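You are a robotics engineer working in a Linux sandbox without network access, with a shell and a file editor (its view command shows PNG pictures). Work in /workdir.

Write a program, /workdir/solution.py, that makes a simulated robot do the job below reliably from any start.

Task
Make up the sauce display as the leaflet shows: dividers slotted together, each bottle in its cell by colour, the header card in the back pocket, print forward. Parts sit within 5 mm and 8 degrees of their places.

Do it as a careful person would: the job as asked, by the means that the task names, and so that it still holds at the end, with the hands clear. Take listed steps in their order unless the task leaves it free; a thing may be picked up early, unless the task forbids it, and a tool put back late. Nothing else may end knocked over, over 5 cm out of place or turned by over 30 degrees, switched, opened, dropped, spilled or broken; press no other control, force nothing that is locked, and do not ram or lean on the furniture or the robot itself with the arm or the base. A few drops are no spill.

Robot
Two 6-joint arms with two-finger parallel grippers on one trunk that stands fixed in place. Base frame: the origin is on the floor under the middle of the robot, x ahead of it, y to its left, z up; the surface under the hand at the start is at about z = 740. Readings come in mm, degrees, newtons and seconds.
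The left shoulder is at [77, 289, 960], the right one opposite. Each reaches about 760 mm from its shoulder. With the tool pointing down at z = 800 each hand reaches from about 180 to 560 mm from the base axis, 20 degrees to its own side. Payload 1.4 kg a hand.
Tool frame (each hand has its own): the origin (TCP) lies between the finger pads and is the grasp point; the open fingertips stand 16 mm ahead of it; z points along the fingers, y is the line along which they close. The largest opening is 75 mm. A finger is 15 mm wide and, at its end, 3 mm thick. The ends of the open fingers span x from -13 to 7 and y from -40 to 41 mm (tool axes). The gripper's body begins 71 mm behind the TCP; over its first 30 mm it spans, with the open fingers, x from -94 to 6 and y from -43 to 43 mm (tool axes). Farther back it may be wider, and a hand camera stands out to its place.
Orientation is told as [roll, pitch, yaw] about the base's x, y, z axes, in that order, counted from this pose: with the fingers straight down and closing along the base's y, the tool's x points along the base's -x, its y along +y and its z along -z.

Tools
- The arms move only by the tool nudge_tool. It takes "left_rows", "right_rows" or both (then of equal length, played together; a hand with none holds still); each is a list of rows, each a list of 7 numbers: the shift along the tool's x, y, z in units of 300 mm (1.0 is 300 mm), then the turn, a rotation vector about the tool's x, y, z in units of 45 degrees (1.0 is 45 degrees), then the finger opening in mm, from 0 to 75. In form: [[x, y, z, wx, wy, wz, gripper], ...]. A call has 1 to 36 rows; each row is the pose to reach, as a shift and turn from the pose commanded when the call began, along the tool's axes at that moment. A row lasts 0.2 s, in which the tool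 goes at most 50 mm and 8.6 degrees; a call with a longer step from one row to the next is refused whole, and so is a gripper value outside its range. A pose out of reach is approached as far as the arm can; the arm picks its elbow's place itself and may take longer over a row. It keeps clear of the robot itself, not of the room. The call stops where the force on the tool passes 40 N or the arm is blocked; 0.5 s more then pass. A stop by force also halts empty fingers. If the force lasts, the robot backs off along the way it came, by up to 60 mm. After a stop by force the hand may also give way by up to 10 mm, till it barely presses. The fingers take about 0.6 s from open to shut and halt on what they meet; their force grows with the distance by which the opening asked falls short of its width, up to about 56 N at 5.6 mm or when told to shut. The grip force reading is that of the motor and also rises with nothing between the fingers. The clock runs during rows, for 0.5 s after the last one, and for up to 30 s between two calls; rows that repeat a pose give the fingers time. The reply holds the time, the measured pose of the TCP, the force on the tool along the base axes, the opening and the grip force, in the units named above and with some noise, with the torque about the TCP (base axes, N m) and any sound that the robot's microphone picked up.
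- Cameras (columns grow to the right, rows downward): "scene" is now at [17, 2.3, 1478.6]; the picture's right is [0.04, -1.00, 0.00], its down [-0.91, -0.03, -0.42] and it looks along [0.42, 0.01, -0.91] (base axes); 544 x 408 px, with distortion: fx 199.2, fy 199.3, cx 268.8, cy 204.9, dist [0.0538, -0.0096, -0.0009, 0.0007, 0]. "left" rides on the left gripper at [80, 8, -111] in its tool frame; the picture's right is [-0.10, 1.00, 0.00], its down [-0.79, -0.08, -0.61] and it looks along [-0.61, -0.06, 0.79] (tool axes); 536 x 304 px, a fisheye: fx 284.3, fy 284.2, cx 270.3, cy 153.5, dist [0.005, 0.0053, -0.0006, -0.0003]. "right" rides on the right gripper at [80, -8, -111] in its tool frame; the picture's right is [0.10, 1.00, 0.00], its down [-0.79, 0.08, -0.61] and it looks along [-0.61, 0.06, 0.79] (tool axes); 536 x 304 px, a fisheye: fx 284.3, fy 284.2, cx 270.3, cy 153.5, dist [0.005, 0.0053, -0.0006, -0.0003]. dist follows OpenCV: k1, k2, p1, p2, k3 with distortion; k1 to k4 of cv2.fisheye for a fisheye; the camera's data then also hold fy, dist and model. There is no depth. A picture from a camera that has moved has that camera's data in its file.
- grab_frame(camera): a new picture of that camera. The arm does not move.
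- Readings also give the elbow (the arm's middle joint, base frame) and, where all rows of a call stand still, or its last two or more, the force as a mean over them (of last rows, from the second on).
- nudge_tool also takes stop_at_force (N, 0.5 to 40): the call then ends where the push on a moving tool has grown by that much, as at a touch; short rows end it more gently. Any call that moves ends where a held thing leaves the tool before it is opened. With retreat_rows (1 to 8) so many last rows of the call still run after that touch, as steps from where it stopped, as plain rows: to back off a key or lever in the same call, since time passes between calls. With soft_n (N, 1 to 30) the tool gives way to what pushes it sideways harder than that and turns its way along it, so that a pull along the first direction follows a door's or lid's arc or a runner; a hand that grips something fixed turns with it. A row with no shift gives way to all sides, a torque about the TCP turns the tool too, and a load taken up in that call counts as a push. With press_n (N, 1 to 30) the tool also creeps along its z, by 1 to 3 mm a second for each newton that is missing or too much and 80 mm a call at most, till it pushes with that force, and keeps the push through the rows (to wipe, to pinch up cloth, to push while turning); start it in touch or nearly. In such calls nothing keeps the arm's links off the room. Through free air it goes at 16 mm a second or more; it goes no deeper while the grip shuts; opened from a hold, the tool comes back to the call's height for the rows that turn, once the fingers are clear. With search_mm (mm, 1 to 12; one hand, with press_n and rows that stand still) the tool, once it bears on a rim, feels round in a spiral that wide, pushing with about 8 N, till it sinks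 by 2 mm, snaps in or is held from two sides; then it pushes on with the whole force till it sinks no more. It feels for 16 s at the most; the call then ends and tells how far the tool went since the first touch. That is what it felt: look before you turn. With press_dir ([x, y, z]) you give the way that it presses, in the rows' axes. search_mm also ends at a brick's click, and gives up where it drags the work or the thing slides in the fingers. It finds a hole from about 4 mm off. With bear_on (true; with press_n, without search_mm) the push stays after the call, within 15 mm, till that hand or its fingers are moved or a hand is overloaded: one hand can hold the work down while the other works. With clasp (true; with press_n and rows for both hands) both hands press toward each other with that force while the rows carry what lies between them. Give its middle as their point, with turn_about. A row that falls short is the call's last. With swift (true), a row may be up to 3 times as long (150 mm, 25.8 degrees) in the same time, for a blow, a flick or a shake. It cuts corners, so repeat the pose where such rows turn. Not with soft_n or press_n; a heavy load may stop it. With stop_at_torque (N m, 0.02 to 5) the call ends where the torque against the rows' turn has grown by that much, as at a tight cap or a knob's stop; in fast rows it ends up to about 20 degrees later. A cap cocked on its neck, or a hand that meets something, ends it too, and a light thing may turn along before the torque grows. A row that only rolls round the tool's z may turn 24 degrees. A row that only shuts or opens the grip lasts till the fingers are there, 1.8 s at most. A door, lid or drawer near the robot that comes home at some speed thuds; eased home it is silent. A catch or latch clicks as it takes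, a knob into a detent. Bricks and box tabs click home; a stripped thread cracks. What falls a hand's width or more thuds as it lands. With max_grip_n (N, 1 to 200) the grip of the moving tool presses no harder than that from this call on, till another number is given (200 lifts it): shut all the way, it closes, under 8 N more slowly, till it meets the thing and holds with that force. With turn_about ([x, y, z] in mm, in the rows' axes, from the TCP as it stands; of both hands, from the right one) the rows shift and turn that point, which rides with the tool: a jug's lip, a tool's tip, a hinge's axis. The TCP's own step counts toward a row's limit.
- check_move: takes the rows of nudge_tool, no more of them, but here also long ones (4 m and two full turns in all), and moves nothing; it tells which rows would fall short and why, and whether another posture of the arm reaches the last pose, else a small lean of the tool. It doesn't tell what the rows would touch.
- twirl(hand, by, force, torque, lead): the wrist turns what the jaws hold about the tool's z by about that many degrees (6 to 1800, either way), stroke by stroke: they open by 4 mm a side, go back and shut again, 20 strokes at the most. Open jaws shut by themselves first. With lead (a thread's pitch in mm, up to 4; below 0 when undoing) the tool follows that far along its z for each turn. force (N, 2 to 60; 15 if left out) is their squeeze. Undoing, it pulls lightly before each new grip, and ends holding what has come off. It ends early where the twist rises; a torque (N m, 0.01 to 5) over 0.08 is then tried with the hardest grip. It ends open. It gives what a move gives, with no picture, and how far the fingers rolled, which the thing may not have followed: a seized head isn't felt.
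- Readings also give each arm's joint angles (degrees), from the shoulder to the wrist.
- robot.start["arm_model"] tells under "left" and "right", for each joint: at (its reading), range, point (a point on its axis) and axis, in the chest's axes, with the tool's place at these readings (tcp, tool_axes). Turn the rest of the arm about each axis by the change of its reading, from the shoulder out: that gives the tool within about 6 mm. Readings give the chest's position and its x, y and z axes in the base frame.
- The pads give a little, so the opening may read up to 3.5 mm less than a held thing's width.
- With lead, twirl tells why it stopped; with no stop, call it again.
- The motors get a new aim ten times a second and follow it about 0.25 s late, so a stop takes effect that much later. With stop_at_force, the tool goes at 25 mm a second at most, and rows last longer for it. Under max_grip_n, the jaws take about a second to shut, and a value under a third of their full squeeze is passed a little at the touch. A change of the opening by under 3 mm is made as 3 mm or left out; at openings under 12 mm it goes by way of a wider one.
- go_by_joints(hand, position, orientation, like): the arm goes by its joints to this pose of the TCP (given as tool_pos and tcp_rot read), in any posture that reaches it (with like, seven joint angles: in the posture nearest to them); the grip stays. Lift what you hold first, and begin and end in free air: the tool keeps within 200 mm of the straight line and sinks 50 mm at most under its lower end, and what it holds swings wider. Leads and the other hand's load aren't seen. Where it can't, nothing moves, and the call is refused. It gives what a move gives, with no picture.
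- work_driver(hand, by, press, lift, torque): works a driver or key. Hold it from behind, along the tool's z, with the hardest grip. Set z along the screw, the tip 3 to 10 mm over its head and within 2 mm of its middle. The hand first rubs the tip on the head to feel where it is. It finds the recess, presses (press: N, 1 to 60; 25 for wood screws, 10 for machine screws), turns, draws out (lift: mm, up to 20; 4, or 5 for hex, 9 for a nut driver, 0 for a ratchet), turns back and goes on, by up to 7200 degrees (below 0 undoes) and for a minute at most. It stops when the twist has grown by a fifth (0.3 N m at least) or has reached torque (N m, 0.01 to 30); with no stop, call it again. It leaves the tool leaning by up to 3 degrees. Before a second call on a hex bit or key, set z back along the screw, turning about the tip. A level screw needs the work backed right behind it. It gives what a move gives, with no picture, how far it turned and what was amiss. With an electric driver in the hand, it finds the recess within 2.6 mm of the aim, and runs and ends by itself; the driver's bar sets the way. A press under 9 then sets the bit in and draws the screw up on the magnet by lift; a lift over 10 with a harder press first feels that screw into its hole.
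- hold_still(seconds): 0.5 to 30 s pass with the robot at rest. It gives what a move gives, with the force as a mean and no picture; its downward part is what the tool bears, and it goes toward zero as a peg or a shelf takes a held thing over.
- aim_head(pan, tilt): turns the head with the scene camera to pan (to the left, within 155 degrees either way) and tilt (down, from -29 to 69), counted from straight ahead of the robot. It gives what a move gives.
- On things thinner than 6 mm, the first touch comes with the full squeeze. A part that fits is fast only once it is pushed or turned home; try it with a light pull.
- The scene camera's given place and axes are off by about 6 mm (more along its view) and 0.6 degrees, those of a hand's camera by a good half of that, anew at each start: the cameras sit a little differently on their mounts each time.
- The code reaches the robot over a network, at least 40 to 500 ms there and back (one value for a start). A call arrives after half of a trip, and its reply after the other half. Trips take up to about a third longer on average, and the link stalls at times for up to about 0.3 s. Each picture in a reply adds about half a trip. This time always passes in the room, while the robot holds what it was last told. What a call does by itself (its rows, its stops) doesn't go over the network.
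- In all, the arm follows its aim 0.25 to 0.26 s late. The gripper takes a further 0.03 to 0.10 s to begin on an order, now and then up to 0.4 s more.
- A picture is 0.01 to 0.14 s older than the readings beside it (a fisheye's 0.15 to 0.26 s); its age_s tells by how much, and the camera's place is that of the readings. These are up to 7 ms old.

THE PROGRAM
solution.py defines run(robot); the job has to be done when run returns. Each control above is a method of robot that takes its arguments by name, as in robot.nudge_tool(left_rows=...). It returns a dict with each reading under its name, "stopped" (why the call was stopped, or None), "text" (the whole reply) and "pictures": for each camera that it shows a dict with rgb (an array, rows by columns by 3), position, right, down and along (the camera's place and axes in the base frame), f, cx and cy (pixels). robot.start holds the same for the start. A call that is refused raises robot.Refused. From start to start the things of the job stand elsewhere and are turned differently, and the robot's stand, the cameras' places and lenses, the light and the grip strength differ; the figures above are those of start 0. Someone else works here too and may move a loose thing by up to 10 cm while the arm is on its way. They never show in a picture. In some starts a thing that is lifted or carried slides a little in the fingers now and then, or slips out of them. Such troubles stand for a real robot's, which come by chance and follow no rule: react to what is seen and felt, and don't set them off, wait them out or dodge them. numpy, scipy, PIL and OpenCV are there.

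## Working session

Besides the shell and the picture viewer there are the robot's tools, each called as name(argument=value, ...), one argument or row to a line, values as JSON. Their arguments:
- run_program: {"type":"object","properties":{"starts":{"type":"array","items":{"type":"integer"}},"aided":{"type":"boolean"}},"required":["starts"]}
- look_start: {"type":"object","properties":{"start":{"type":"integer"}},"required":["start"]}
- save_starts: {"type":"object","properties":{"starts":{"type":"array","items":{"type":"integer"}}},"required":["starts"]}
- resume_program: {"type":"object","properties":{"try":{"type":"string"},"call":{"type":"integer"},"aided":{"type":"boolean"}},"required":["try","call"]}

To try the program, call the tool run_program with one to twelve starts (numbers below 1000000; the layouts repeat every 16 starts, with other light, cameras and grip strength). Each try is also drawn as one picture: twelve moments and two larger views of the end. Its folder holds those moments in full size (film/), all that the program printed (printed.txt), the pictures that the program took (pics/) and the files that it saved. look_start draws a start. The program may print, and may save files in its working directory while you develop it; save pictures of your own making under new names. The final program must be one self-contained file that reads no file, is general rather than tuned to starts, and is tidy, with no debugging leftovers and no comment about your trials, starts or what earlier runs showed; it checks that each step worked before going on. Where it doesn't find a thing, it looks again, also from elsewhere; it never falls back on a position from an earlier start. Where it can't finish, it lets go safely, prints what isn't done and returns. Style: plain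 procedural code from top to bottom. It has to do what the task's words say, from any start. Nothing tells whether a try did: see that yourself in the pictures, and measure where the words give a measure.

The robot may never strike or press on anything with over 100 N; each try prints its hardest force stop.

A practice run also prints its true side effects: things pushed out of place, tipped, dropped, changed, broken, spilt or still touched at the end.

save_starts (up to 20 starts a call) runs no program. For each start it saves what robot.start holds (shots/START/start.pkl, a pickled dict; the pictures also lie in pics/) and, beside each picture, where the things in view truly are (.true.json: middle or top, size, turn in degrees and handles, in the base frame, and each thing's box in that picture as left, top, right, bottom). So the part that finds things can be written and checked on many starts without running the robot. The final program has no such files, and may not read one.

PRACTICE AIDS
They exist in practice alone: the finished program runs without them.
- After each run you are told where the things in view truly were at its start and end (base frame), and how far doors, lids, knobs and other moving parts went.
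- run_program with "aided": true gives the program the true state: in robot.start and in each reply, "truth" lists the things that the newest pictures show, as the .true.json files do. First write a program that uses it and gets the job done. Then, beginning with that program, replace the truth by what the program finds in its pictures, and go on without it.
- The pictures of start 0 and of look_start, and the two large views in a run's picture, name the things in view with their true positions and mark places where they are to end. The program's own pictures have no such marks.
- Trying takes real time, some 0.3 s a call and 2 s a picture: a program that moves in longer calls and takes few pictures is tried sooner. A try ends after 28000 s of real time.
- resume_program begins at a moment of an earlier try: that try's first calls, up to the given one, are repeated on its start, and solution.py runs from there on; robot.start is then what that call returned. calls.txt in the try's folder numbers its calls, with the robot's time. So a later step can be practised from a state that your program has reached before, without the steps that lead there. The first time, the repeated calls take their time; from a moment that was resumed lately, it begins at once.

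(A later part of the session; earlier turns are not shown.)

```bash
cd /workdir; cat src/a_base.py src/b_model.py
```

```text
"""Make up the sauce display: dividers, two rows of bottles, header card.

All poses are 4x4 matrices in the bench frame: its origin is on the bench top under
the middle of the tray, x points to the tray's back, y to its left, z up (mm, degrees).
The pictures are matched against a model of the work station. That tells where the
hands truly are and how a part sits in the fingers.
"""
from functools import cache
from itertools import product
from types import SimpleNamespace

import cv2
import numpy as np
from scipy.ndimage import gaussian_filter1d
from scipy.spatial.distance import cdist
from scipy.spatial.transform import Rotation

SIDE = {"left": 1, "right": -1}
OTHER = {"left": "right", "right": "left"}
BENCH_Z = 740.0
PITCH = 47.4                    # from cell to cell
FLOOR, RIM, POCKET_RIM = 9.5, 57.5, 69.5
POCKET_X = 51.2
STAND_FLOOR = 6.0
DIVIDER_H, CARD_H, BOTTLE_H = 68.0, 185.0, 112.0
LEAFLET_ROW = ("red", "green", "yellow", "green", "red")


class Trouble(Exception):
    """A step did not work out."""


# ---------------------------------------------------------------- poses

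def shift(x=0.0, y=0.0, z=0.0):
    pose = np.eye(4)
    pose[:3, 3] = x, y, z
    return pose


def turn(axis, angle):
    cos, sin = np.cos(np.radians(angle)), np.sin(np.radians(angle))
    i, j = {"x": (1, 2), "y": (2, 0), "z": (0, 1)}[axis]
    pose = np.eye(4)
    pose[i, i], pose[i, j], pose[j, i], pose[j, j] = cos, -sin, sin, cos
    return pose


DOWN = np.diag([-1.0, 1.0, -1.0, 1.0])
inv = np.linalg.inv
norm = np.linalg.norm


def pointing(azimuth, tilt):
    """Fingers closing level, leaning from straight down by tilt towards the azimuth."""
    return turn("z", azimuth) @ turn("y", -tilt) @ DOWN


def apply(pose, points):
    return np.asarray(points, float) @ pose[:3, :3].T + pose[:3, 3]


def displaced(pose, step):
    """The pose shifted by step[:3] and turned about its own origin by step[3:], in outer axes."""
    out = pose.copy()
    out[:3, :3] = Rotation.from_rotvec(step[3:], degrees=True).as_matrix() @ pose[:3, :3]
    out[:3, 3] += step[:3]
    return out


def motion(step, pivot):
    """The rigid motion that displaces things by a step about the pivot."""
    return displaced(shift(*pivot), step) @ shift(*-pivot)


def difference(start, end):
    """The step that displaces start to end."""
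    spin = Rotation.from_matrix(end[:3, :3] @ start[:3, :3].T).as_rotvec(degrees=True)
    return np.r_[end[:3, 3] - start[:3, 3], spin]


def lever(arm):
    """Carries a small step over to a point that lies at arm from the step's origin."""
    out = np.eye(6)
    out[:3, 3:] = np.radians(np.cross(np.eye(3), arm)).T
    return out


def spread(sigmas, pose=np.eye(4)):
    """Covariance of a step, from its standard deviations along the axes of a pose."""
    axes = np.kron(np.eye(2), pose[:3, :3])
    return axes @ np.diag(np.square(sigmas)) @ axes.T


# ---------------------------------------------------------------- shapes of things

PAINTS = {                      # colour of a face that looks up, and of one that looks sideways
    "bench": ((20, 75, 135), (20, 75, 135)),
    "board": ((205, 150, 80), (135, 88, 38)),
    "tray floor": ((185, 135, 68), (135, 88, 38)),
    "wood": ((165, 128, 58), (112, 86, 38)),
    "steel": ((66, 72, 70), (36, 42, 46)),
    "finger": ((38, 38, 36), (38, 38, 36)),
    "red": ((205, 45, 38), (150, 23, 21)),
    "green": ((95, 150, 38), (58, 107, 23)),
    "yellow": ((230, 175, 40), (185, 130, 20)),
    "backdrop": ((130, 130, 130), (130, 130, 130)),
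    "unknown": ((np.nan,) * 3, (np.nan,) * 3),
}
PRINT = (115, 15, 22)


def loft(low, high, paint, printed=(), gap=5.0):
    """A convex solid between two rings of corners, with sample points along its edges."""
    low, high = np.array(low, float), np.array(high, float)
    low2, high2 = np.roll(low, -1, 0), np.roll(high, -1, 0)
    middle = (low + high).mean(0) / 2
    lids = [np.cross(ring[1] - ring[0], ring[2] - ring[0]) for ring in (low, high)]
    normals = np.vstack([np.cross(high2 - low, high - low2), lids])
    spots = np.vstack([(low + low2 + high + high2) / 4, low[0], high[0]])
    normals *= (np.sign(((spots - middle) * normals).sum(1)) / norm(normals, axis=1))[:, None]
    colours = np.where(normals[:, 2:] > 0.7, *np.array(PAINTS[paint], float))
    colours[list(printed)] = PRINT
    starts, runs = np.vstack([low, high, low]), np.vstack([low2 - low, high2 - high, high - low])
    lengths = norm(runs, axis=1)
    counts = (lengths / gap + 0.7).astype(int) * (paint not in ("bench", "unknown"))
    edge = np.repeat(np.arange(len(counts)), counts)
    along = (np.arange(len(edge)) - (np.cumsum(counts) - counts)[edge] + 0.5) / counts[edge]
    return dict(normals=normals, offsets=(spots * normals).sum(1), colours=colours, glossy=False, middle=middle,
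                radius=norm(np.vstack([low, high]) - middle, axis=1).max(),
                points=starts[edge] + runs[edge] * along[:, None], tangents=runs[edge] / lengths[edge, None])


def oblong(xs, ys, z):
    (x0, x1), (y0, y1) = sorted(xs), sorted(ys)
    return [(x0, y0, z), (x0, y1, z), (x1, y1, z), (x1, y0, z)]


def block(xs, ys, zs, paint, printed=()):
    """Its faces are numbered: 0 front, 1 left, 2 back, 3 right."""
    return loft(oblong(xs, ys, zs[0]), oblong(xs, ys, zs[1]), paint, printed)


def bottle(colour, corners=28):
    """A bottle that stands on z = 0. Its label and its gloss make its colour uncertain."""
    angles = np.arange(corners) * 2 * np.pi / corners
    rings = [np.c_[r * np.cos(angles), r * np.sin(angles), np.full(corners, z)] for r, z in BOTTLE_PROFILE]
    return [dict(loft(rings[i], rings[i + 1], colour, gap=3.0), glossy=True) for i in (0, 1, 2, 4)]


def placed(solids, pose):
    axes, out = pose[:3, :3], []
    for solid in solids:
        normals = solid["normals"] @ axes.T
        out.append(dict(solid, normals=normals, offsets=solid["offsets"] + normals @ pose[:3, 3],
                        middle=apply(pose, solid["middle"]), points=apply(pose, solid["points"]),
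                        tangents=solid["tangents"] @ axes.T))
    return out


def edge_points(solids):
    return np.vstack([solid["points"] for solid in solids])


def stand(half_length, height, foot):
    """A wooden stand that holds a board along its y."""
    rails = [block((s * 2.3, s * 12), (-half_length, half_length), (6, height), "wood") for s in (-1, 1)]
    return rails + [block((-14, 14), (-foot, foot), (0, 5.8), "wood")]


def slotted(half_length, slots, from_top):
    """A divider along its y, standing on z = 0."""
    heights = (33.0, 62.5, DIVIDER_H) if from_top else (35.0, 5.5, 0.0)
    solid_part = (0, heights[0]) if from_top else (heights[0], DIVIDER_H)
    out = [block((-1.5, 1.5), (-half_length, half_length), solid_part, "board")]
    for a, b in zip([None] + slots, slots + [None]):
        rings = [oblong((-1.5, 1.5), (-half_length if a is None else a + w, half_length if b is None else b - w), z)
                 for w, z in zip((2.2, 2.2, 5.2), heights)]
        out += [loft(rings[0], rings[1], "board"), loft(rings[1], rings[2], "board")]
    return out


SLOTS = [PITCH * k for k in (-1.5, -0.5, 0.5, 1.5)]
LONG_STAND, CARD_STAND = shift(-130, 0, STAND_FLOOR), shift(125, 0, STAND_FLOOR)
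SHORT_STANDS = [shift(95, y, STAND_FLOOR) @ turn("z", 90) for y in (-250, -195, 195, 250)]
BENCH = [block((-190, 440), (-650, 650), (-30, 0), "bench")]
LEAFLET = [loft(oblong((165, 440), (160, 650), 0), oblong((270, 440), (160, 650), 400), "unknown")]
STATION = [block((-49, -46), (-117.2, 117.2), (6, RIM), "board", [0]),
           block((46, 49), (-117.2, 117.2), (6, RIM), "board"),
           block((53.5, 56.5), (-117.2, 117.2), (6, POCKET_RIM), "board"),
           block((-49, 56), (117.2, 120.2), (6, RIM), "board", [0, 1]),
           block((-49, 56), (-120.2, -117.2), (6, RIM), "board", [0, 3]),
           block((-46, 46), (-117.2, 117.2), (6, FLOOR - 0.1), "tray floor"),
           block((-57.5, 64.7), (-142.7, 142.7), (0, 6), "steel"),
           block((-57.5, 64.7), (120.2, 128.3), (6, 20.3), "steel"),
           block((-57.5, 64.7), (-128.3, -120.2), (6, 20.3), "steel")]
STATION += placed(stand(80, 21.2, 94), shift(-130)) + placed(stand(90, 54.3, 104), shift(125))
for place in SHORT_STANDS:
    STATION += placed(stand(35, 21.2, 49), shift(z=-STAND_FLOOR) @ place)

BOTTLE_PROFILE = [(20.5, 0), (20.5, 69.8), (10.5, 88.9), (10.5, 93.6), (12.35, 93.6), (12.35, 111.4)]
SHAPES = {"long divider": slotted(116, SLOTS, True), "short divider": slotted(45, [0.0], False),
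          "header card": [block((-1.5, 1.5), (-115.5, 115.5), (0, CARD_H), "board", [0])]}
SHAPES.update({colour: bottle(colour) for colour in LEAFLET_ROW})
HEIGHTS = {"long divider": DIVIDER_H, "short divider": DIVIDER_H, "header card": CARD_H, **dict.fromkeys(LEAFLET_ROW, BOTTLE_H)}

# One finger, level by level: z, x towards the camera, x away from it, inner y, outer y.
FINGER = [(16, 6.8, -3.7, 0.1, 2.7), (7, 6.9, -11.9, 0, 4.2), (-11, 7, -29.2, 1, 7.4), (-50, 7.1, -61.9, 3.2, 23.5)]


def gripper(opening, paint="finger", margin=0.0):
    """The fingers in the tool frame, and the body behind them."""
    out = [block((-95, 10), (-opening / 2 - 30, opening / 2 + 30), (-100, -47), "unknown"),
           block((-95, 10), (-60, 60), (-190, -66), "unknown")]
    for s in (-1, 1):
        rings = [oblong((near + margin, far - margin), (s * (opening / 2 + a - margin), s * (opening / 2 + b + margin)), z + margin)
                 for z, near, far, a, b in FINGER]
        out += [loft(a, b, paint, gap=2.0) for a, b in zip(rings, rings[1:])]
    return out
```

```bash
cd /workdir; cat src/c_vision.py src/d_arm.py
```

```text
# ---------------------------------------------------------------- matching pictures with the model

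def distort(picture, x, y):
    k1, k2, p1, p2, k3 = picture["dist"]
    r2 = x * x + y * y
    gain = 1 + r2 * (k1 + r2 * (k2 + r2 * k3))
    return x * gain + 2 * p1 * x * y + p2 * (r2 + 2 * x * x), y * gain + p1 * (r2 + 2 * y * y) + 2 * p2 * x * y


def fisheye_gain(picture, angle):
    return 1 + sum(k * angle ** (2 * i + 2) for i, k in enumerate(picture["dist"]))


def project(picture, camera, points):
    """Pixels of bench points; far outside the picture for those that the lens can't see."""
    x, y, z = np.moveaxis((points - camera[:3, 3]) @ camera[:3, :3], -1, 0)
    radius = np.hypot(x, y) + 1e-9
    angle = np.arctan2(radius, z)
    if picture["model"] == "fisheye":
        scale = angle * fisheye_gain(picture, angle) / radius
        x, y = x * scale, y * scale
    else:
        x, y = distort(picture, x / np.maximum(z, 1), y / np.maximum(z, 1))
    pixels = np.stack([picture["f"] * x + picture["cx"], picture["fy"] * y + picture["cy"]], -1)
    return np.where(angle[..., None] < 1.1, pixels, -1000.0)


def rays(picture, camera, pixels):
    u, v = (pixels[..., 0] - picture["cx"]) / picture["f"], (pixels[..., 1] - picture["cy"]) / picture["fy"]
    if picture["model"] == "fisheye":
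        angle = radius = np.hypot(u, v) + 1e-9
        for _ in range(3):
            angle = radius / fisheye_gain(picture, angle)
        ways = np.stack([u * np.sin(angle) / radius, v * np.sin(angle) / radius, np.cos(angle)], -1)
    else:
        x, y = u, v
        for _ in range(6):
            xd, yd = distort(picture, x, y)
            x, y = x + u - xd, y + v - yd
        ways = np.stack([x, y, np.ones_like(x)], -1)
    return (ways / norm(ways, axis=-1, keepdims=True)) @ camera[:3, :3].T


def in_picture(picture, pixels, border=3):
    height, width = picture["rgb"].shape[:2]
    return ((pixels > border) & (pixels < np.array([width, height]) - 1 - border)).all(-1)


def cast(solids, eye, ways):
    """Distance to, and colour of, the first solid along each ray."""
    shape, ways = ways.shape[:-1], ways.reshape(-1, 3)
    depth, colour = np.full(len(ways), 1e4), np.full((len(ways), 3), np.nan)
    for solid in solids:
        to = solid["middle"] - eye
        room = to @ to - solid["radius"] ** 2
        near = np.flatnonzero(ways @ to > np.sqrt(room)) if room > 0 else np.arange(len(ways))
        if not len(near):
            continue
        slope = solid["normals"] @ ways[near].T + 1e-12
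        reach = (solid["offsets"] - solid["normals"] @ eye)[:, None] / slope
        entries = np.where(slope < 0, reach, -1e9)
        entry = entries.max(0)
        hit = (entry > 0) & (entry < np.where(slope > 0, reach, 1e9).min(0)) & (entry < depth[near])
        depth[near[hit]] = entry[hit]
        colour[near[hit]] = solid["colours"][entries[:, hit].argmax(0)]
    return depth.reshape(shape), colour.reshape(*shape, 3)


def in_sight(solids, camera, points, slack=1.0):
    ways = points - camera[:3, 3]
    distance = norm(ways, axis=-1)
    return cast(solids, camera[:3, 3], ways / distance[..., None])[0] > distance - slack


def pixel_flow(picture, camera, points, pivot):
    """How the pixels of points move with each part of a small step about the pivot."""
    moves = [np.broadcast_to(e, points.shape) for e in np.eye(3)] + [np.radians(np.cross(e, points - pivot)) for e in np.eye(3)]
    pixels = project(picture, camera, points)
    return np.stack([(project(picture, camera, points + 0.01 * m) - pixels) * 100 for m in moves], -1).clip(-200, 200)


def hues(rgb):
    """How blue, how red and how warm each pixel is, from 0 to 1."""
    r, g, b = np.moveaxis(rgb.astype(np.float32), -1, 0)
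    return np.stack([((b - r) / (b + r + 25) - 0.15) * 5, ((r - g) / (r + g + 15) - 0.35) * 6,
                     ((r - b) / (r + b + 25) - 0.15) * 5], -1).clip(0, 1)


def fit_areas(picture, camera, others, body, pivot, cover, blurs=(6, 6, 4, 4, 2.5, 2.5, 1.5, 1.5), cell=4):
    """Rough fit: the step about the pivot that lays the body's blurred colour areas over the picture's."""
    height, width = (n // cell for n in picture["rgb"].shape[:2])
    seen = cv2.resize(hues(picture["rgb"]), (width, height), interpolation=cv2.INTER_AREA)
    ways = rays(picture, camera, np.dstack(np.meshgrid(np.arange(width), np.arange(height))) * cell + (cell - 1) / 2)
    behind, backdrop = cast(others, camera[:3, 3], ways)
    step, prior = np.zeros(6), inv(cover)
    for blur in blurs:
        depth, colour = cast(placed(body, motion(step, pivot)), camera[:3, 3], ways)
        mine = depth < behind
        colour = np.where(mine[..., None], colour, backdrop)
        known = np.isfinite(colour[..., 0]).astype(np.float32)
        weight = cv2.GaussianBlur(known, (0, 0), blur)[..., None] + 1e-3
        model, real = (cv2.GaussianBlur(a * known[..., None], (0, 0), blur) / weight for a in (hues(np.nan_to_num(colour)), seen))
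        slope = np.stack(np.gradient((model + real) / 2, cell, axis=(1, 0)), -1)
        use = mine & (known > 0) & (np.abs(slope).sum((2, 3)) > 0.002)
        flow = pixel_flow(picture, camera, camera[:3, 3] + ways[use] * depth[use, None], pivot + step[:3])
        jacobian, miss = (slope[use] @ flow).reshape(-1, 6), (model - real)[use].ravel()
        weighted = jacobian.T / (1 + (miss / 0.5) ** 2) / (0.4 * blur) ** 2
        step += np.linalg.solve(weighted @ jacobian + prior, weighted @ miss - prior @ step)
    return step


def match_edges(picture, camera, solids, points, tangents, reach, any_colour):
    """For each edge point in sight: its index, its normal in the picture, and the likeness of the
    model's colour profile to the picture's at half-pixel steps along that normal."""
    pixels = project(picture, camera, points)
    index = np.flatnonzero(in_picture(picture, pixels))
    index = index[in_sight(solids, camera, points[index], 0.7)]
    along = project(picture, camera, points[index] + 0.1 * tangents[index]) - pixels[index]
    along /= norm(along, axis=1, keepdims=True) + 1e-12
    across = along[:, ::-1] * (-1, 1)

    def profile(offsets):
        return cast(solids, camera[:3, 3], rays(picture, camera, pixels[index, None] + across[:, None] * offsets[:, None]))[1]

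    keep = np.abs(np.diff(profile(np.array([-0.12, 0.12])), axis=1)).sum((1, 2)) > 30
    index, along, across = index[keep], along[keep], across[keep]
    model = profile(np.arange(-4.75, 5, 0.5))
    keep = np.isfinite(model).all((1, 2))
    index, along, across = index[keep], along[keep], across[keep]
    if not len(index):
        return index, across, np.zeros((0, 4 * reach + 1))
    model = np.diff(gaussian_filter1d(model[keep], 1.5, axis=1, mode="nearest"), axis=1)[:, 2:-2]
    offsets = np.arange(-3.75 - reach, 4 + reach, 0.5)
    line = pixels[index, None] + across[:, None] * offsets[:, None]
    image = picture["rgb"].astype(np.float32)
    real = sum(cv2.remap(image, (line + a * along[:, None]).astype(np.float32), None, cv2.INTER_LINEAR,
                         borderMode=cv2.BORDER_REPLICATE) for a in (-1.5, 0, 1.5)) / 3
    real = np.lib.stride_tricks.sliding_window_view(np.diff(real, axis=1), model.shape[1], axis=1)
    likeness = np.einsum("ntc,nsct->ns", model, real)
    if any_colour:
        likeness = np.maximum(likeness, 0.85 * norm(np.einsum("nt,nsct->nsc", norm(model, axis=2), real), axis=2))
    return index, across, likeness / np.sqrt(((model ** 2).sum((1, 2))[:, None] + 1) * ((real ** 2).sum((2, 3)) + 60))


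def best_offsets(likeness, reach):
    """Offset in pixels and height of each line's best match, near ones first."""
    offsets = np.arange(-reach, reach + 0.1, 0.5)
    best = (likeness - 0.15 * (offsets / reach) ** 2).argmax(1).clip(1, len(offsets) - 2)
    a, b, c = (likeness[np.arange(len(best)), best + k] for k in (-1, 0, 1))
    return offsets[best] + ((a - c) / (2 * np.minimum(a - 2 * b + c, -1e-6))).clip(-1, 1) / 2, b


def fit_edges(picture, camera, others, body, pivot, cover, step=np.zeros(6), reaches=(5, 3, 2)):
    """Fine fit: the body's step about the pivot, the information that the picture holds about it,
    how many edge points should be in sight, and the share of them that were found."""
    prior = inv(cover)
    for reach in reaches:
        solids = placed(body, motion(step, pivot))
        points, tangents = edge_points(solids), np.vstack([solid["tangents"] for solid in solids])
        index, across, likeness = match_edges(picture, camera, others + solids, points, tangents, reach, body[0]["glossy"])
        offsets, height = best_offsets(likeness, reach)
        jacobian = np.einsum("na,nab->nb", across, pixel_flow(picture, camera, points[index], pivot + step[:3]))
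        more = np.zeros(6)
        for scale in np.geomspace(reach / 1.5, max(0.6, reach / 6), 6):
            weight = ((height - 0.5) * 3).clip(0, 1) / (1 + ((offsets - jacobian @ more) / scale) ** 2) ** 2
            weighted = jacobian.T * weight / (2 * scale) ** 2
            more = np.linalg.solve(weighted @ jacobian + prior, weighted @ offsets - prior @ step)
        step = step + more
    found = (height > 0.6) & (np.abs(offsets - jacobian @ more) < 1)
    return SimpleNamespace(step=step, info=weighted @ jacobian, count=len(index), share=found.sum() / max(len(index), 1))


def fit(picture, camera, others, body, pivot, cover, enough):
    """The fine fit; if it finds too small a share of the edges, once more after a rough fit."""
    best = fit_edges(picture, camera, others, body, pivot, cover)
    if best.share < enough and best.count:
        step = fit_areas(picture, camera, others, body, pivot, cover)
        best = max(best, fit_edges(picture, camera, others, body, pivot, cover, step, (8, 5, 3, 2)), key=lambda f: f.share)
    return best


def given_camera(picture):
    """The camera's pose in the base frame, as the robot reads it."""
    pose = shift(*picture["position"])
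    pose[:3, :3] = Rotation.from_matrix(np.array([picture["right"], picture["down"], picture["along"]]).T).as_matrix()
    return pose


# ---------------------------------------------------------------- where the arms are

LINKS = [(shift(), "z"), (shift(20), "y"), (shift(z=264), "y"), (shift(245, 0, 60), "y"), (shift(74), "z"), (shift(), "x")]
FLANGE = shift(166.3, 0, -44) @ turn("y", 90)
UPPER_ARM, FOREARM, FOREARM_ANGLE = 264.0, np.hypot(245, 60), np.degrees(np.arctan2(245, 60))
LIMITS = np.array([(-120, 120), (-88, 118), (8 - FOREARM_ANGLE, 85), (-88, 88), (-88, 88), (-118, 118)])

# How large the errors of an arm may be: of the base's place, of the tool's place on the wrist, of each
# joint's zero, its sag under load, its play under load, its scale, and a remainder that holds only nearby.
ERROR_SIZES = np.r_[10, 10, 6, 0.2, 0.2, 0.8, 2, 2, 2, 0.5, 0.5, 0.5,
                    [2.0] * 6, [0.7] * 6, [0.15] * 6, [0.3] * 6, 0.1, 0.08, 0.08, 0.12, 0.12, 0.12]


def shoulder(hand):
    return shift(60, 300 * SIDE[hand], 960)


def link_frames(hand, joints):
    """The frame of each joint and then the tool's, in the base frame."""
    frames = [shoulder(hand)]
    for (offset, axis), angle in zip(LINKS, joints):
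        frames.append(frames[-1] @ offset @ turn(axis, angle))
    return np.array(frames[1:] + [frames[-1] @ FLANGE])


def joints_for(hand, tool):
    """The joint angles for a tool pose in the base frame. Out of reach, the elbow is past its limit."""
    wrist = inv(shoulder(hand)) @ tool @ inv(FLANGE)
    swing = np.degrees(np.arctan2(wrist[1, 3], wrist[0, 3]))
    wrist = turn("z", -swing) @ wrist
    pitch, yaw = np.arctan2(-wrist[2, 0], wrist[0, 0]), np.arcsin(wrist[1, 0].clip(-1, 1))
    roll = np.arctan2(-wrist[1, 2], wrist[1, 1])
    out, up = wrist[0, 3] - 20 - 74 * np.cos(pitch), wrist[2, 3] + 74 * np.sin(pitch)
    bend = np.arccos(np.clip((out ** 2 + up ** 2 - UPPER_ARM ** 2 - FOREARM ** 2) / (2 * UPPER_ARM * FOREARM), -1, 1))
    lean = np.degrees(np.arctan2(out, up) - np.arctan2(FOREARM * np.sin(bend), UPPER_ARM + FOREARM * np.cos(bend)))
    elbow = np.degrees(bend) - FOREARM_ANGLE
    return np.array([swing, lean, elbow, np.degrees(pitch) - lean - elbow, np.degrees(yaw), np.degrees(roll)])


def joint_room(joints):
    return np.minimum(joints - LIMITS[:, 0], LIMITS[:, 1] - joints)


def error_basis(job, arm, joints):
    """The tool pose that these joint readings stand for, and how each error displaces it."""
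    frames = job.base @ link_frames(arm.hand, joints)
    tool, origins = frames[-1], frames[:6, :3, 3]
    axes = frames[np.arange(6), :3, [2, 1, 1, 1, 2, 0]]
    by_joint = np.vstack([np.radians(np.cross(axes, tool[:3, 3] - origins)).T, axes.T])
    weights = ((apply(tool, (-44, 0, -100)), 0.8, 6), (origins[3], 0.9, 3), (origins[2], 1.2, 2))
    load = sum(mass * (np.arange(6) < borne) * np.cross(at - origins, axes)[:, 2] for at, mass, borne in weights) / 100
    gains = (1, load, np.tanh(load / 0.05), np.radians(joints), 1)
    return tool, np.hstack([lever(tool[:3, 3]), np.kron(np.eye(2), tool[:3, :3])] + [by_joint * gain for gain in gains])


def tool_pose(job, arm, joints=None):
    """Where the tool truly is, now or at the given joint readings."""
    tool, basis = error_basis(job, arm, arm.joints if joints is None else joints)
    return displaced(tool, basis @ arm.errors)


def tool_doubt(job, arm):
    basis = error_basis(job, arm, arm.joints)[1]
    return basis @ arm.cover @ basis.T


def reading_for(job, arm, goal):
    """What the tool pose will read when the tool is truly at the goal."""
    reading = inv(job.base) @ goal
    for _ in range(3):
        basis = error_basis(job, arm, joints_for(arm.hand, reading))[1]
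        reading = inv(job.base) @ displaced(goal, -basis @ arm.errors)
    return reading


def joints_at(job, arm, goal):
    return joints_for(arm.hand, reading_for(job, arm, goal))


def learn(job, arm, seen, info):
    """Takes in that the best fit to a picture, which holds that much information, puts the tool at seen."""
    tool, basis = error_basis(job, arm, arm.joints)
    gain = arm.cover @ basis.T
    arm.errors = arm.errors + gain @ np.linalg.solve(basis @ gain, difference(tool, seen) - basis @ arm.errors)
    arm.cover = arm.cover - gain @ info @ np.linalg.solve(np.eye(6) + basis @ gain @ info, gain.T)
    arm.cover = (arm.cover + arm.cover.T) / 2
    carry_load(job, arm)


def carry_load(job, arm):
    if arm.load:
        arm.load.pose = tool_pose(job, arm) @ arm.grip


def take_readings(job, reply):
    for hand, arm in job.arms.items():
        roll, pitch, yaw = reply[hand + "_tcp_rot"]
        arm.reading = shift(*reply[hand + "_tool_pos"]) @ turn("z", yaw) @ turn("y", pitch) @ turn("x", roll) @ DOWN
        arm.gap = reply[hand + "_finger_gap"]
        joints = joints_for(hand, arm.reading)
        kept = np.r_[np.ones(len(ERROR_SIZES) - 6), np.exp(-0.02 - np.abs(joints - arm.joints) / 10 - norm(joints - arm.joints) / 30)]
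        arm.errors = arm.errors * kept
        arm.cover = arm.cover * np.outer(kept, kept) + np.diag((1 - kept ** 2) * ERROR_SIZES ** 2)
        arm.joints = joints
        carry_load(job, arm)


def new_arm(hand):
    mount = shift(80, 8 * SIDE[hand], -111) @ turn("z", 90 + 5.6 * SIDE[hand]) @ turn("x", -37.8)
    return SimpleNamespace(hand=hand, mount=mount, joints=np.zeros(6), opening=75.0, load=None, grip=None,
                           errors=np.zeros(len(ERROR_SIZES)), cover=np.diag(ERROR_SIZES ** 2))
```

```bash
cd /workdir; cat src/e_look.py src/f_move.py
```

```text
# ---------------------------------------------------------------- looking

def new_part(kind, pose):
    return SimpleNamespace(kind=kind, pose=pose, settled=True, done=False)


def is_bottle(part):
    return part.kind in LEAFLET_ROW


def solids_of(parts):
    return [solid for part in parts for solid in placed(SHAPES[part.kind], part.pose)]


def all_but(job, *parts):
    return [other for other in job.parts if not any(other is part for part in parts)]


def hand_masks(job, looking=None):
    """The grippers, as things that hide what lies behind them."""
    return [solid for arm in job.arms.values()
            for solid in placed(gripper(arm.gap, "unknown", 1 if arm is looking else 4), tool_pose(job, arm))]


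def landmarks(job):
    """The solids whose places are known well enough to place a camera by, and the other parts' solids."""
    marks = [part for part in job.parts if not is_bottle(part) and part.settled]
    return BENCH + STATION + solids_of(marks), solids_of(all_but(job, *marks))


def grab(job, camera):
    return job.robot.grab_frame(camera=camera)["pictures"][camera]


def place_hand(job, arm, picture):
    """Learns from a picture of the hand's camera where the hand truly is, and gives that view."""
    tool = tool_pose(job, arm)
    marks, rest = landmarks(job)
    found = fit(picture, tool @ arm.mount, rest + hand_masks(job, arm), marks, tool[:3, 3], tool_doubt(job, arm), 0.7)
    sure = found.count >= 40 and found.share > 0.55
    if sure:
        learn(job, arm, inv(motion(found.step, tool[:3, 3])) @ tool, found.info)
    return SimpleNamespace(picture=picture, camera=tool_pose(job, arm) @ arm.mount, arm=arm, sure=sure)


def look(job, arm):
    return place_hand(job, arm, grab(job, arm.hand))


def pivot_of(part):
    return apply(part.pose, (0, 0, HEIGHTS[part.kind] / 2))


def fit_part(job, view, part, cover, enough=0.4):
    """Moves the part to where the view shows it, trusting it least along the line of sight.
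    Gives the covariance that remains, or None if the part isn't there."""
    others = BENCH + STATION + solids_of(all_but(job, part)) + hand_masks(job, view.arm)
    found = fit(view.picture, view.camera, others, solids_of([part]), pivot_of(part), cover, enough + 0.15)
    if found.count < 15 or found.share < enough:
        return None
    sight = np.r_[pivot_of(part) - view.camera[:3, 3], 0, 0, 0]
    trust = inv(np.eye(6) + found.info @ (spread([0.3, 0.3, 0.3, 0.15, 0.15, 0.15]) + np.outer(sight, sight) * 0.012 ** 2))
    after = inv(inv(cover) + trust @ found.info)
    part.pose = motion(after @ trust @ (inv(cover) + found.info) @ found.step, pivot_of(part)) @ part.pose
    return after


def fit_mount(arm, picture, cover):
    """Corrects the camera's place on the gripper from the outline of the fingers; gives the covariance that remains."""
    picture = dict(picture, rgb=np.repeat(picture["rgb"].max(2, keepdims=True), 3, 2).clip(0, 130))
    backdrop = [block((-3000, 3000), (-3000, 3000), (150, 160), "backdrop"), block((-210, -200), (-3000, 3000), (-3000, 3000), "backdrop")]
    pivot = arm.mount[:3, 3]
    found = fit_edges(picture, arm.mount, backdrop, gripper(arm.gap), pivot, cover, reaches=(18, 14, 8, 4, 2))
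    if found.share < 0.6:
        return cover
    arm.mount = inv(motion(found.step, pivot)) @ arm.mount
    return inv(inv(cover) + found.info)


def pixel_grid(picture):
    height, width = picture["rgb"].shape[:2]
    return np.dstack(np.meshgrid(np.arange(width), np.arange(height))).astype(float)


def sample(image, pixels):
    """The image's values at an n by m array of pixels, zero outside."""
    return cv2.remap(image, pixels.astype(np.float32), None, cv2.INTER_LINEAR)


def search_station(job, picture):
    """Tries the station's colour pattern all over the bench: the best guess of job.base."""
    camera, middle = shift(z=-BENCH_Z) @ given_camera(picture), shift(500)
    ways = rays(picture, camera, pixel_grid(picture)[::4, ::4].reshape(-1, 2))
    depth, colours = cast(placed(landmarks(job)[0], middle), camera[:3, 3], ways)
    points = camera[:3, 3] + ways * depth[:, None] - middle[:3, 3]
    near = (np.abs(points) < (200, 220, 200)).all(1)
    points, pattern = points[near], hues(colours[near]) - hues(colours[near]).mean(0)
    seen = cv2.GaussianBlur(hues(picture["rgb"]), (0, 0), 2)
    spots = np.array([(x, y, 0) for x in range(300, 750, 15) for y in range(-300, 301, 15)])
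    yaws = range(-30, 31, 10)
    scores = np.array([np.einsum("snc,nc->s", sample(seen, project(picture, camera, spots[:, None] + apply(turn("z", yaw), points))), pattern)
                       for yaw in yaws])
    yaw, spot = np.unravel_index(scores.argmax(), scores.shape)
    return inv(shift(*spots[spot]) @ shift(z=BENCH_Z) @ turn("z", yaws[yaw]))


def place_scene_camera(job, picture):
    """The head camera's pose from the station in its picture, or None."""
    camera = job.base @ given_camera(picture)
    marks, rest = landmarks(job)
    back = lever(-camera[:3, 3])
    cover = back @ spread([6, 6, 9, 0.6, 0.6, 0.6], camera) @ back.T + spread([15, 15, 3, 0.1, 0.1, 4])
    step = fit_areas(picture, camera, rest, marks, np.zeros(3), cover, (3, 3, 2, 2, 1.2, 1.2), 2)
    found = fit_edges(picture, camera, rest + hand_masks(job), marks, np.zeros(3), cover, step, (3, 2, 2))
    return inv(motion(found.step, np.zeros(3))) @ camera if found.share > 0.5 else None


def sauce_colours(rgb):
    """How well each pixel goes with a red, a green and a yellow bottle, from 0 to 1."""
    hue, saturation, value = cv2.split(cv2.cvtColor(np.nan_to_num(rgb).astype(np.float32) / 255, cv2.COLOR_RGB2HSV))
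    hue = (hue + 60) % 360 - 60
    bands = {"red": (-25, 16, 0.45), "green": (68, 150, 0.4), "yellow": (32, 64, 0.47)}
    return {colour: (np.minimum(hue - low, high - hue) / 6 + 0.5).clip(0, 1) * ((saturation - full) * 8 + 0.5).clip(0, 1)
            * ((value - 0.1) * 10).clip(0, 1) for colour, (low, high, full) in bands.items()}


def find_bottles(job, picture, camera, wanted):
    """Tries the top of a bottle all over the bench, and gives the best fits, of each colour as many as wanted."""
    spots = np.array([(x, y, 0.0) for x in range(-280, 320, 5) for y in range(-520, 521, 5) if abs(x) > 70 or abs(y) > 150])
    across = np.cross(spots - camera[:3, 3], (0, 0, 1))
    across /= norm(across, axis=1, keepdims=True)
    inside = [(0, 108), (-7, 106), (7, 106), (0, 95), (0, 82), (-10, 72), (10, 72), (-14, 64), (14, 64), (0, 68)]
    outside = [(-21, 108), (21, 108), (-29, 70), (29, 70), (0, 143)]
    aside, height = np.array(inside + outside, float).T
    points = spots[:, None] + across[:, None] * aside[:, None] + np.outer(height, (0, 0, 1))
    pixels, distance = project(picture, camera, points), norm(points - camera[:3, 3], axis=-1)
    signs = np.r_[np.ones(len(inside)), np.full(len(outside), -0.8)]
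    seen = {colour: sample(image, pixels) for colour, image in sauce_colours(picture["rgb"]).items()}
    ways, solids = rays(picture, camera, pixel_grid(picture)), STATION + solids_of(job.parts)
    usable, found = {colour: in_picture(picture, pixels) * 1.0 for colour in seen}, []
    while len(found) < sum(wanted.values()):
        depth, colours = cast(solids, camera[:3, 3], ways)
        clear = sample(depth.astype(np.float32), pixels) > distance
        if found:
            colours[depth < 1e4] = PAINTS[found[-1].kind][0]
        for colour, alike in sauce_colours(colours).items():
            usable[colour] *= clear * (1 - sample(cv2.dilate(alike, np.ones((3, 3))), pixels))
        scores = {colour: (seen[colour] * usable[colour]) @ signs / (usable[colour] @ (signs > 0) + 2) for colour in seen}
        colour = max((c for c in scores if sum(part.kind == c for part in found) < wanted[c]), key=lambda c: scores[c].max())
        if scores[colour].max() < 0.5:
            break
        best = spots[scores[colour].argmax()]
        near = norm(spots - best, axis=1)
        spot = np.average(spots, 0, (near < 20) * (scores[colour] - scores[colour].max() + 0.1).clip(0))
        others = BENCH + LEAFLET + STATION + solids_of(job.parts + found) + hand_masks(job)
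        exact = fit_edges(picture, camera, others, placed(SHAPES[colour], shift(*spot)), spot, spread([8, 8, 0.01, 0.01, 0.01, 0.01]), reaches=(2, 2, 2))
        if exact.share > 0.25:
            found.append(new_part(colour, shift(*spot + exact.step[:3])))
            solids = solids_of(found[-1:])
        for weights in usable.values():
            weights[near < (38 if exact.share > 0.25 else 15)] = 0
    return found


# ---------------------------------------------------------------- moving

HAND_BALLS = [(x, y, -84, 20) for x in (-76, -44, -12) for y in (-30, 0, 30)]
HAND_BALLS += [(-44, 0, -120, 34), (-44, 0, -166, 42), (20, 0, -125, 12), (50, 0, -122, 13)]


@cache
def hand_balls(opening):
    """Balls (x, y, z, radius) that cover a hand, in its tool frame."""
    tips = edge_points(gripper(opening))[::4]
    carriers = [(x, s * (opening / 2 + 12), -58, 14) for x in (-7, -35, -60) for s in (-1, 1)]
    return np.vstack([np.c_[tips, np.ones(len(tips))], carriers, HAND_BALLS])


def arm_balls(job, arm, joints, opening):
    """Balls that cover the forearm, the hand with its camera and what it holds, in the bench frame."""
    balls = np.vstack([hand_balls(round(opening)), [*apply(arm.mount, (0, 0, -11)), 18]])
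    tool, (elbow, wrist) = tool_pose(job, arm, joints), (job.base @ link_frames(arm.hand, joints))[2:4, :3, 3]
    balls = np.vstack([np.c_[apply(tool, balls[:, :3]), balls[:, 3]], np.c_[np.linspace(elbow, wrist, 6), np.full(6, 55)]])
    return np.vstack([balls, part_balls(arm.load.kind, tool @ arm.grip)]) if arm.load else balls


def part_balls(kind, pose):
    outline = apply(pose, edge_points(SHAPES[kind])[::5])
    return np.c_[outline, np.ones(len(outline))]


def obstacles(job, arm, *ignored):
    """The solids and the other arm's balls, which this arm has to keep clear of."""
    other = job.arms[OTHER[arm.hand]]
    solids = BENCH + LEAFLET + STATION
    for part in all_but(job, arm.load, *ignored):
        margin = 5 if is_bottle(part) and not part.done else 0
        solids += [dict(solid, offsets=solid["offsets"] + margin, radius=solid["radius"] + margin) for solid in solids_of([part])]
    return SimpleNamespace(solids=solids, middles=np.array([s["middle"] for s in solids]),
                           radii=np.array([s["radius"] for s in solids]), balls=arm_balls(job, other, other.joints, other.opening))


def clearance(balls, around):
    least = min(40, (cdist(balls[:, :3], around.balls[:, :3]) - balls[:, 3:] - around.balls[:, 3]).min() - 10)
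    near = cdist(around.middles, balls[:, :3]) - around.radii[:, None] - balls[:, 3] < least
    for i in np.flatnonzero(near.any(1)):
        solid, some = around.solids[i], balls[near[i]]
        least = min(least, ((some[:, :3] @ solid["normals"].T - solid["offsets"]).max(1) - some[:, 3]).min())
    return least


def strain(job, arm, poses, opening, around):
    """How close the poses come to the joints' limits and to obstacles; infinite if one can't be taken."""
    postures = [joints_at(job, arm, pose) for pose in poses]
    rooms = np.array([joint_room(joints) for joints in postures])
    if rooms.min() < 2:
        return np.inf
    free = min(clearance(arm_balls(job, arm, joints, opening), around) for joints in postures)
    return np.exp(-rooms.min(0) / (8, 8, 14, 8, 14, 25)).sum() + 2 * np.exp(-free / 8) if free > 1 else np.inf


def play(job, arm, aims, **options):
    """Sends the arm through these commanded poses."""
    for first in range(0, len(aims), 36):
        batch = aims[first:first + 36]
        steps = [difference(np.eye(4), inv(arm.aim) @ aim) / np.repeat([300, 45], 3) for aim in batch]
        reply = job.robot.nudge_tool(**{arm.hand + "_rows": [[*step.tolist(), float(arm.opening)] for step in steps]}, **options)
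        take_readings(job, reply)
        arm.aim = batch[-1]
        why = reply["stopped"] or ("out of reach" in reply["text"] and "out of reach")
        if why:
            arm.aim = arm.reading
            raise Trouble(f"the {arm.hand} arm stopped: {why}")


def gently(count):
    """Shares of a way, row by row: a soft start, a soft end and a rest."""
    shares = np.arange(1, np.ceil(count) + 2) / (np.ceil(count) + 1)
    return np.r_[shares ** 2 * (3 - 2 * shares), 1]


def ease(job, arm, goal, start=None, pace=20):
    """Moves straight by the way from start to goal. Without a start, that also makes up for the arm's lag."""
    step = difference(arm.reading if start is None else reading_for(job, arm, start), reading_for(job, arm, goal))
    play(job, arm, [displaced(arm.aim, step * share) for share in gently(max(norm(step[:3]) / pace, norm(step[3:]) / 4))])


def rise_by(job, arm, height):
    """Goes straight up. The aim starts from where the arm is, and leads it by what friction takes."""
    step = difference(arm.aim, shift(z=height + 5) @ arm.reading)
    play(job, arm, [displaced(arm.aim, step * share) for share in gently(norm(step[:3]) / 12)])


def leg_length(arm, start, end):
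    """The rows that a move by the joints needs."""
    tools = [link_frames(arm.hand, joints)[-1] for joints in np.linspace(start, end, 7)]
    steps = np.array([difference(a, b) for a, b in zip(tools, tools[1:])])
    return 6 * max(norm(steps[:, :3], axis=1).max() / 30, norm(steps[:, 3:], axis=1).max() / 5.2)


def detours(arm, joints):
    """The posture itself, and those with the tool raised and drawn in towards the shoulder."""
    tool, inward = link_frames(arm.hand, joints)[-1], turn("z", joints[0])[:3, 0] * -1
    others = [joints_for(arm.hand, shift(*(inward * back + (0, 0, rise))) @ tool)
              for rise in (0, 30, 70, 120, 180) for back in (0, 50, 130) if rise or back]
    return [joints] + [other for other in others if joint_room(other).min() > 2]


def find_route(job, arm, end):
    """The shortest clear way to a posture by two detours at the most: a list of postures, or None."""
    around, opening = obstacles(job, arm), max(arm.gap, arm.opening)
    ends = [(tool_pose(job, arm, q)[:3, 3], clearance(arm_balls(job, arm, q, opening), around)) for q in (arm.joints, end)]

    @cache
    def clear(start, stop, margin):
        for joints in np.linspace(start, stop, int(2 * leg_length(arm, start, stop)) + 2):
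            at = tool_pose(job, arm, joints)[:3, 3]
            needed = min(margin, *(free - 3 + margin * norm(at - spot) / 120 for spot, free in ends))
            if clearance(arm_balls(job, arm, joints, opening), around) < needed:
                return False
        return True

    routes = [np.array([arm.joints, a, b, end]) for a in detours(arm, arm.joints) for b in detours(arm, end)]
    routes.sort(key=lambda r: norm(np.diff(r, axis=0) * (2, 2, 2, 1, 1, 0.5), axis=1).sum())
    for margin, route in product((18, 8), routes):
        if all(clear(tuple(route[i]), tuple(route[i + 1]), margin) for i in (0, 2, 1)):
            return route
    return None


def follow(job, arm, route):
    for start, end in zip(route, route[1:]):
        if norm(end - start) > 0.1:
            lag = difference(link_frames(arm.hand, start)[-1], arm.aim)
            rows = leg_length(arm, start, end) + norm(lag[:3]) / 20 + norm(lag[3:]) / 4
            play(job, arm, [displaced(link_frames(arm.hand, start + (end - start) * share)[-1], lag * (1 - share)) for share in gently(rows)])


def travel(job, arm, end):
    route = find_route(job, arm, end)
    if route is None:
        raise Trouble(f"no clear way for the {arm.hand} arm")
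    follow(job, arm, route)


def set_fingers(job, arm, opening, **options):
    arm.opening = opening
    play(job, arm, [arm.aim] * 2, **options)


def parked(arm):
    """The posture that keeps the arm out of the head camera's view of the bench."""
    return joints_for(arm.hand, shift(200, 530 * SIDE[arm.hand], 1020) @ pointing(30 * SIDE[arm.hand], 10))
```

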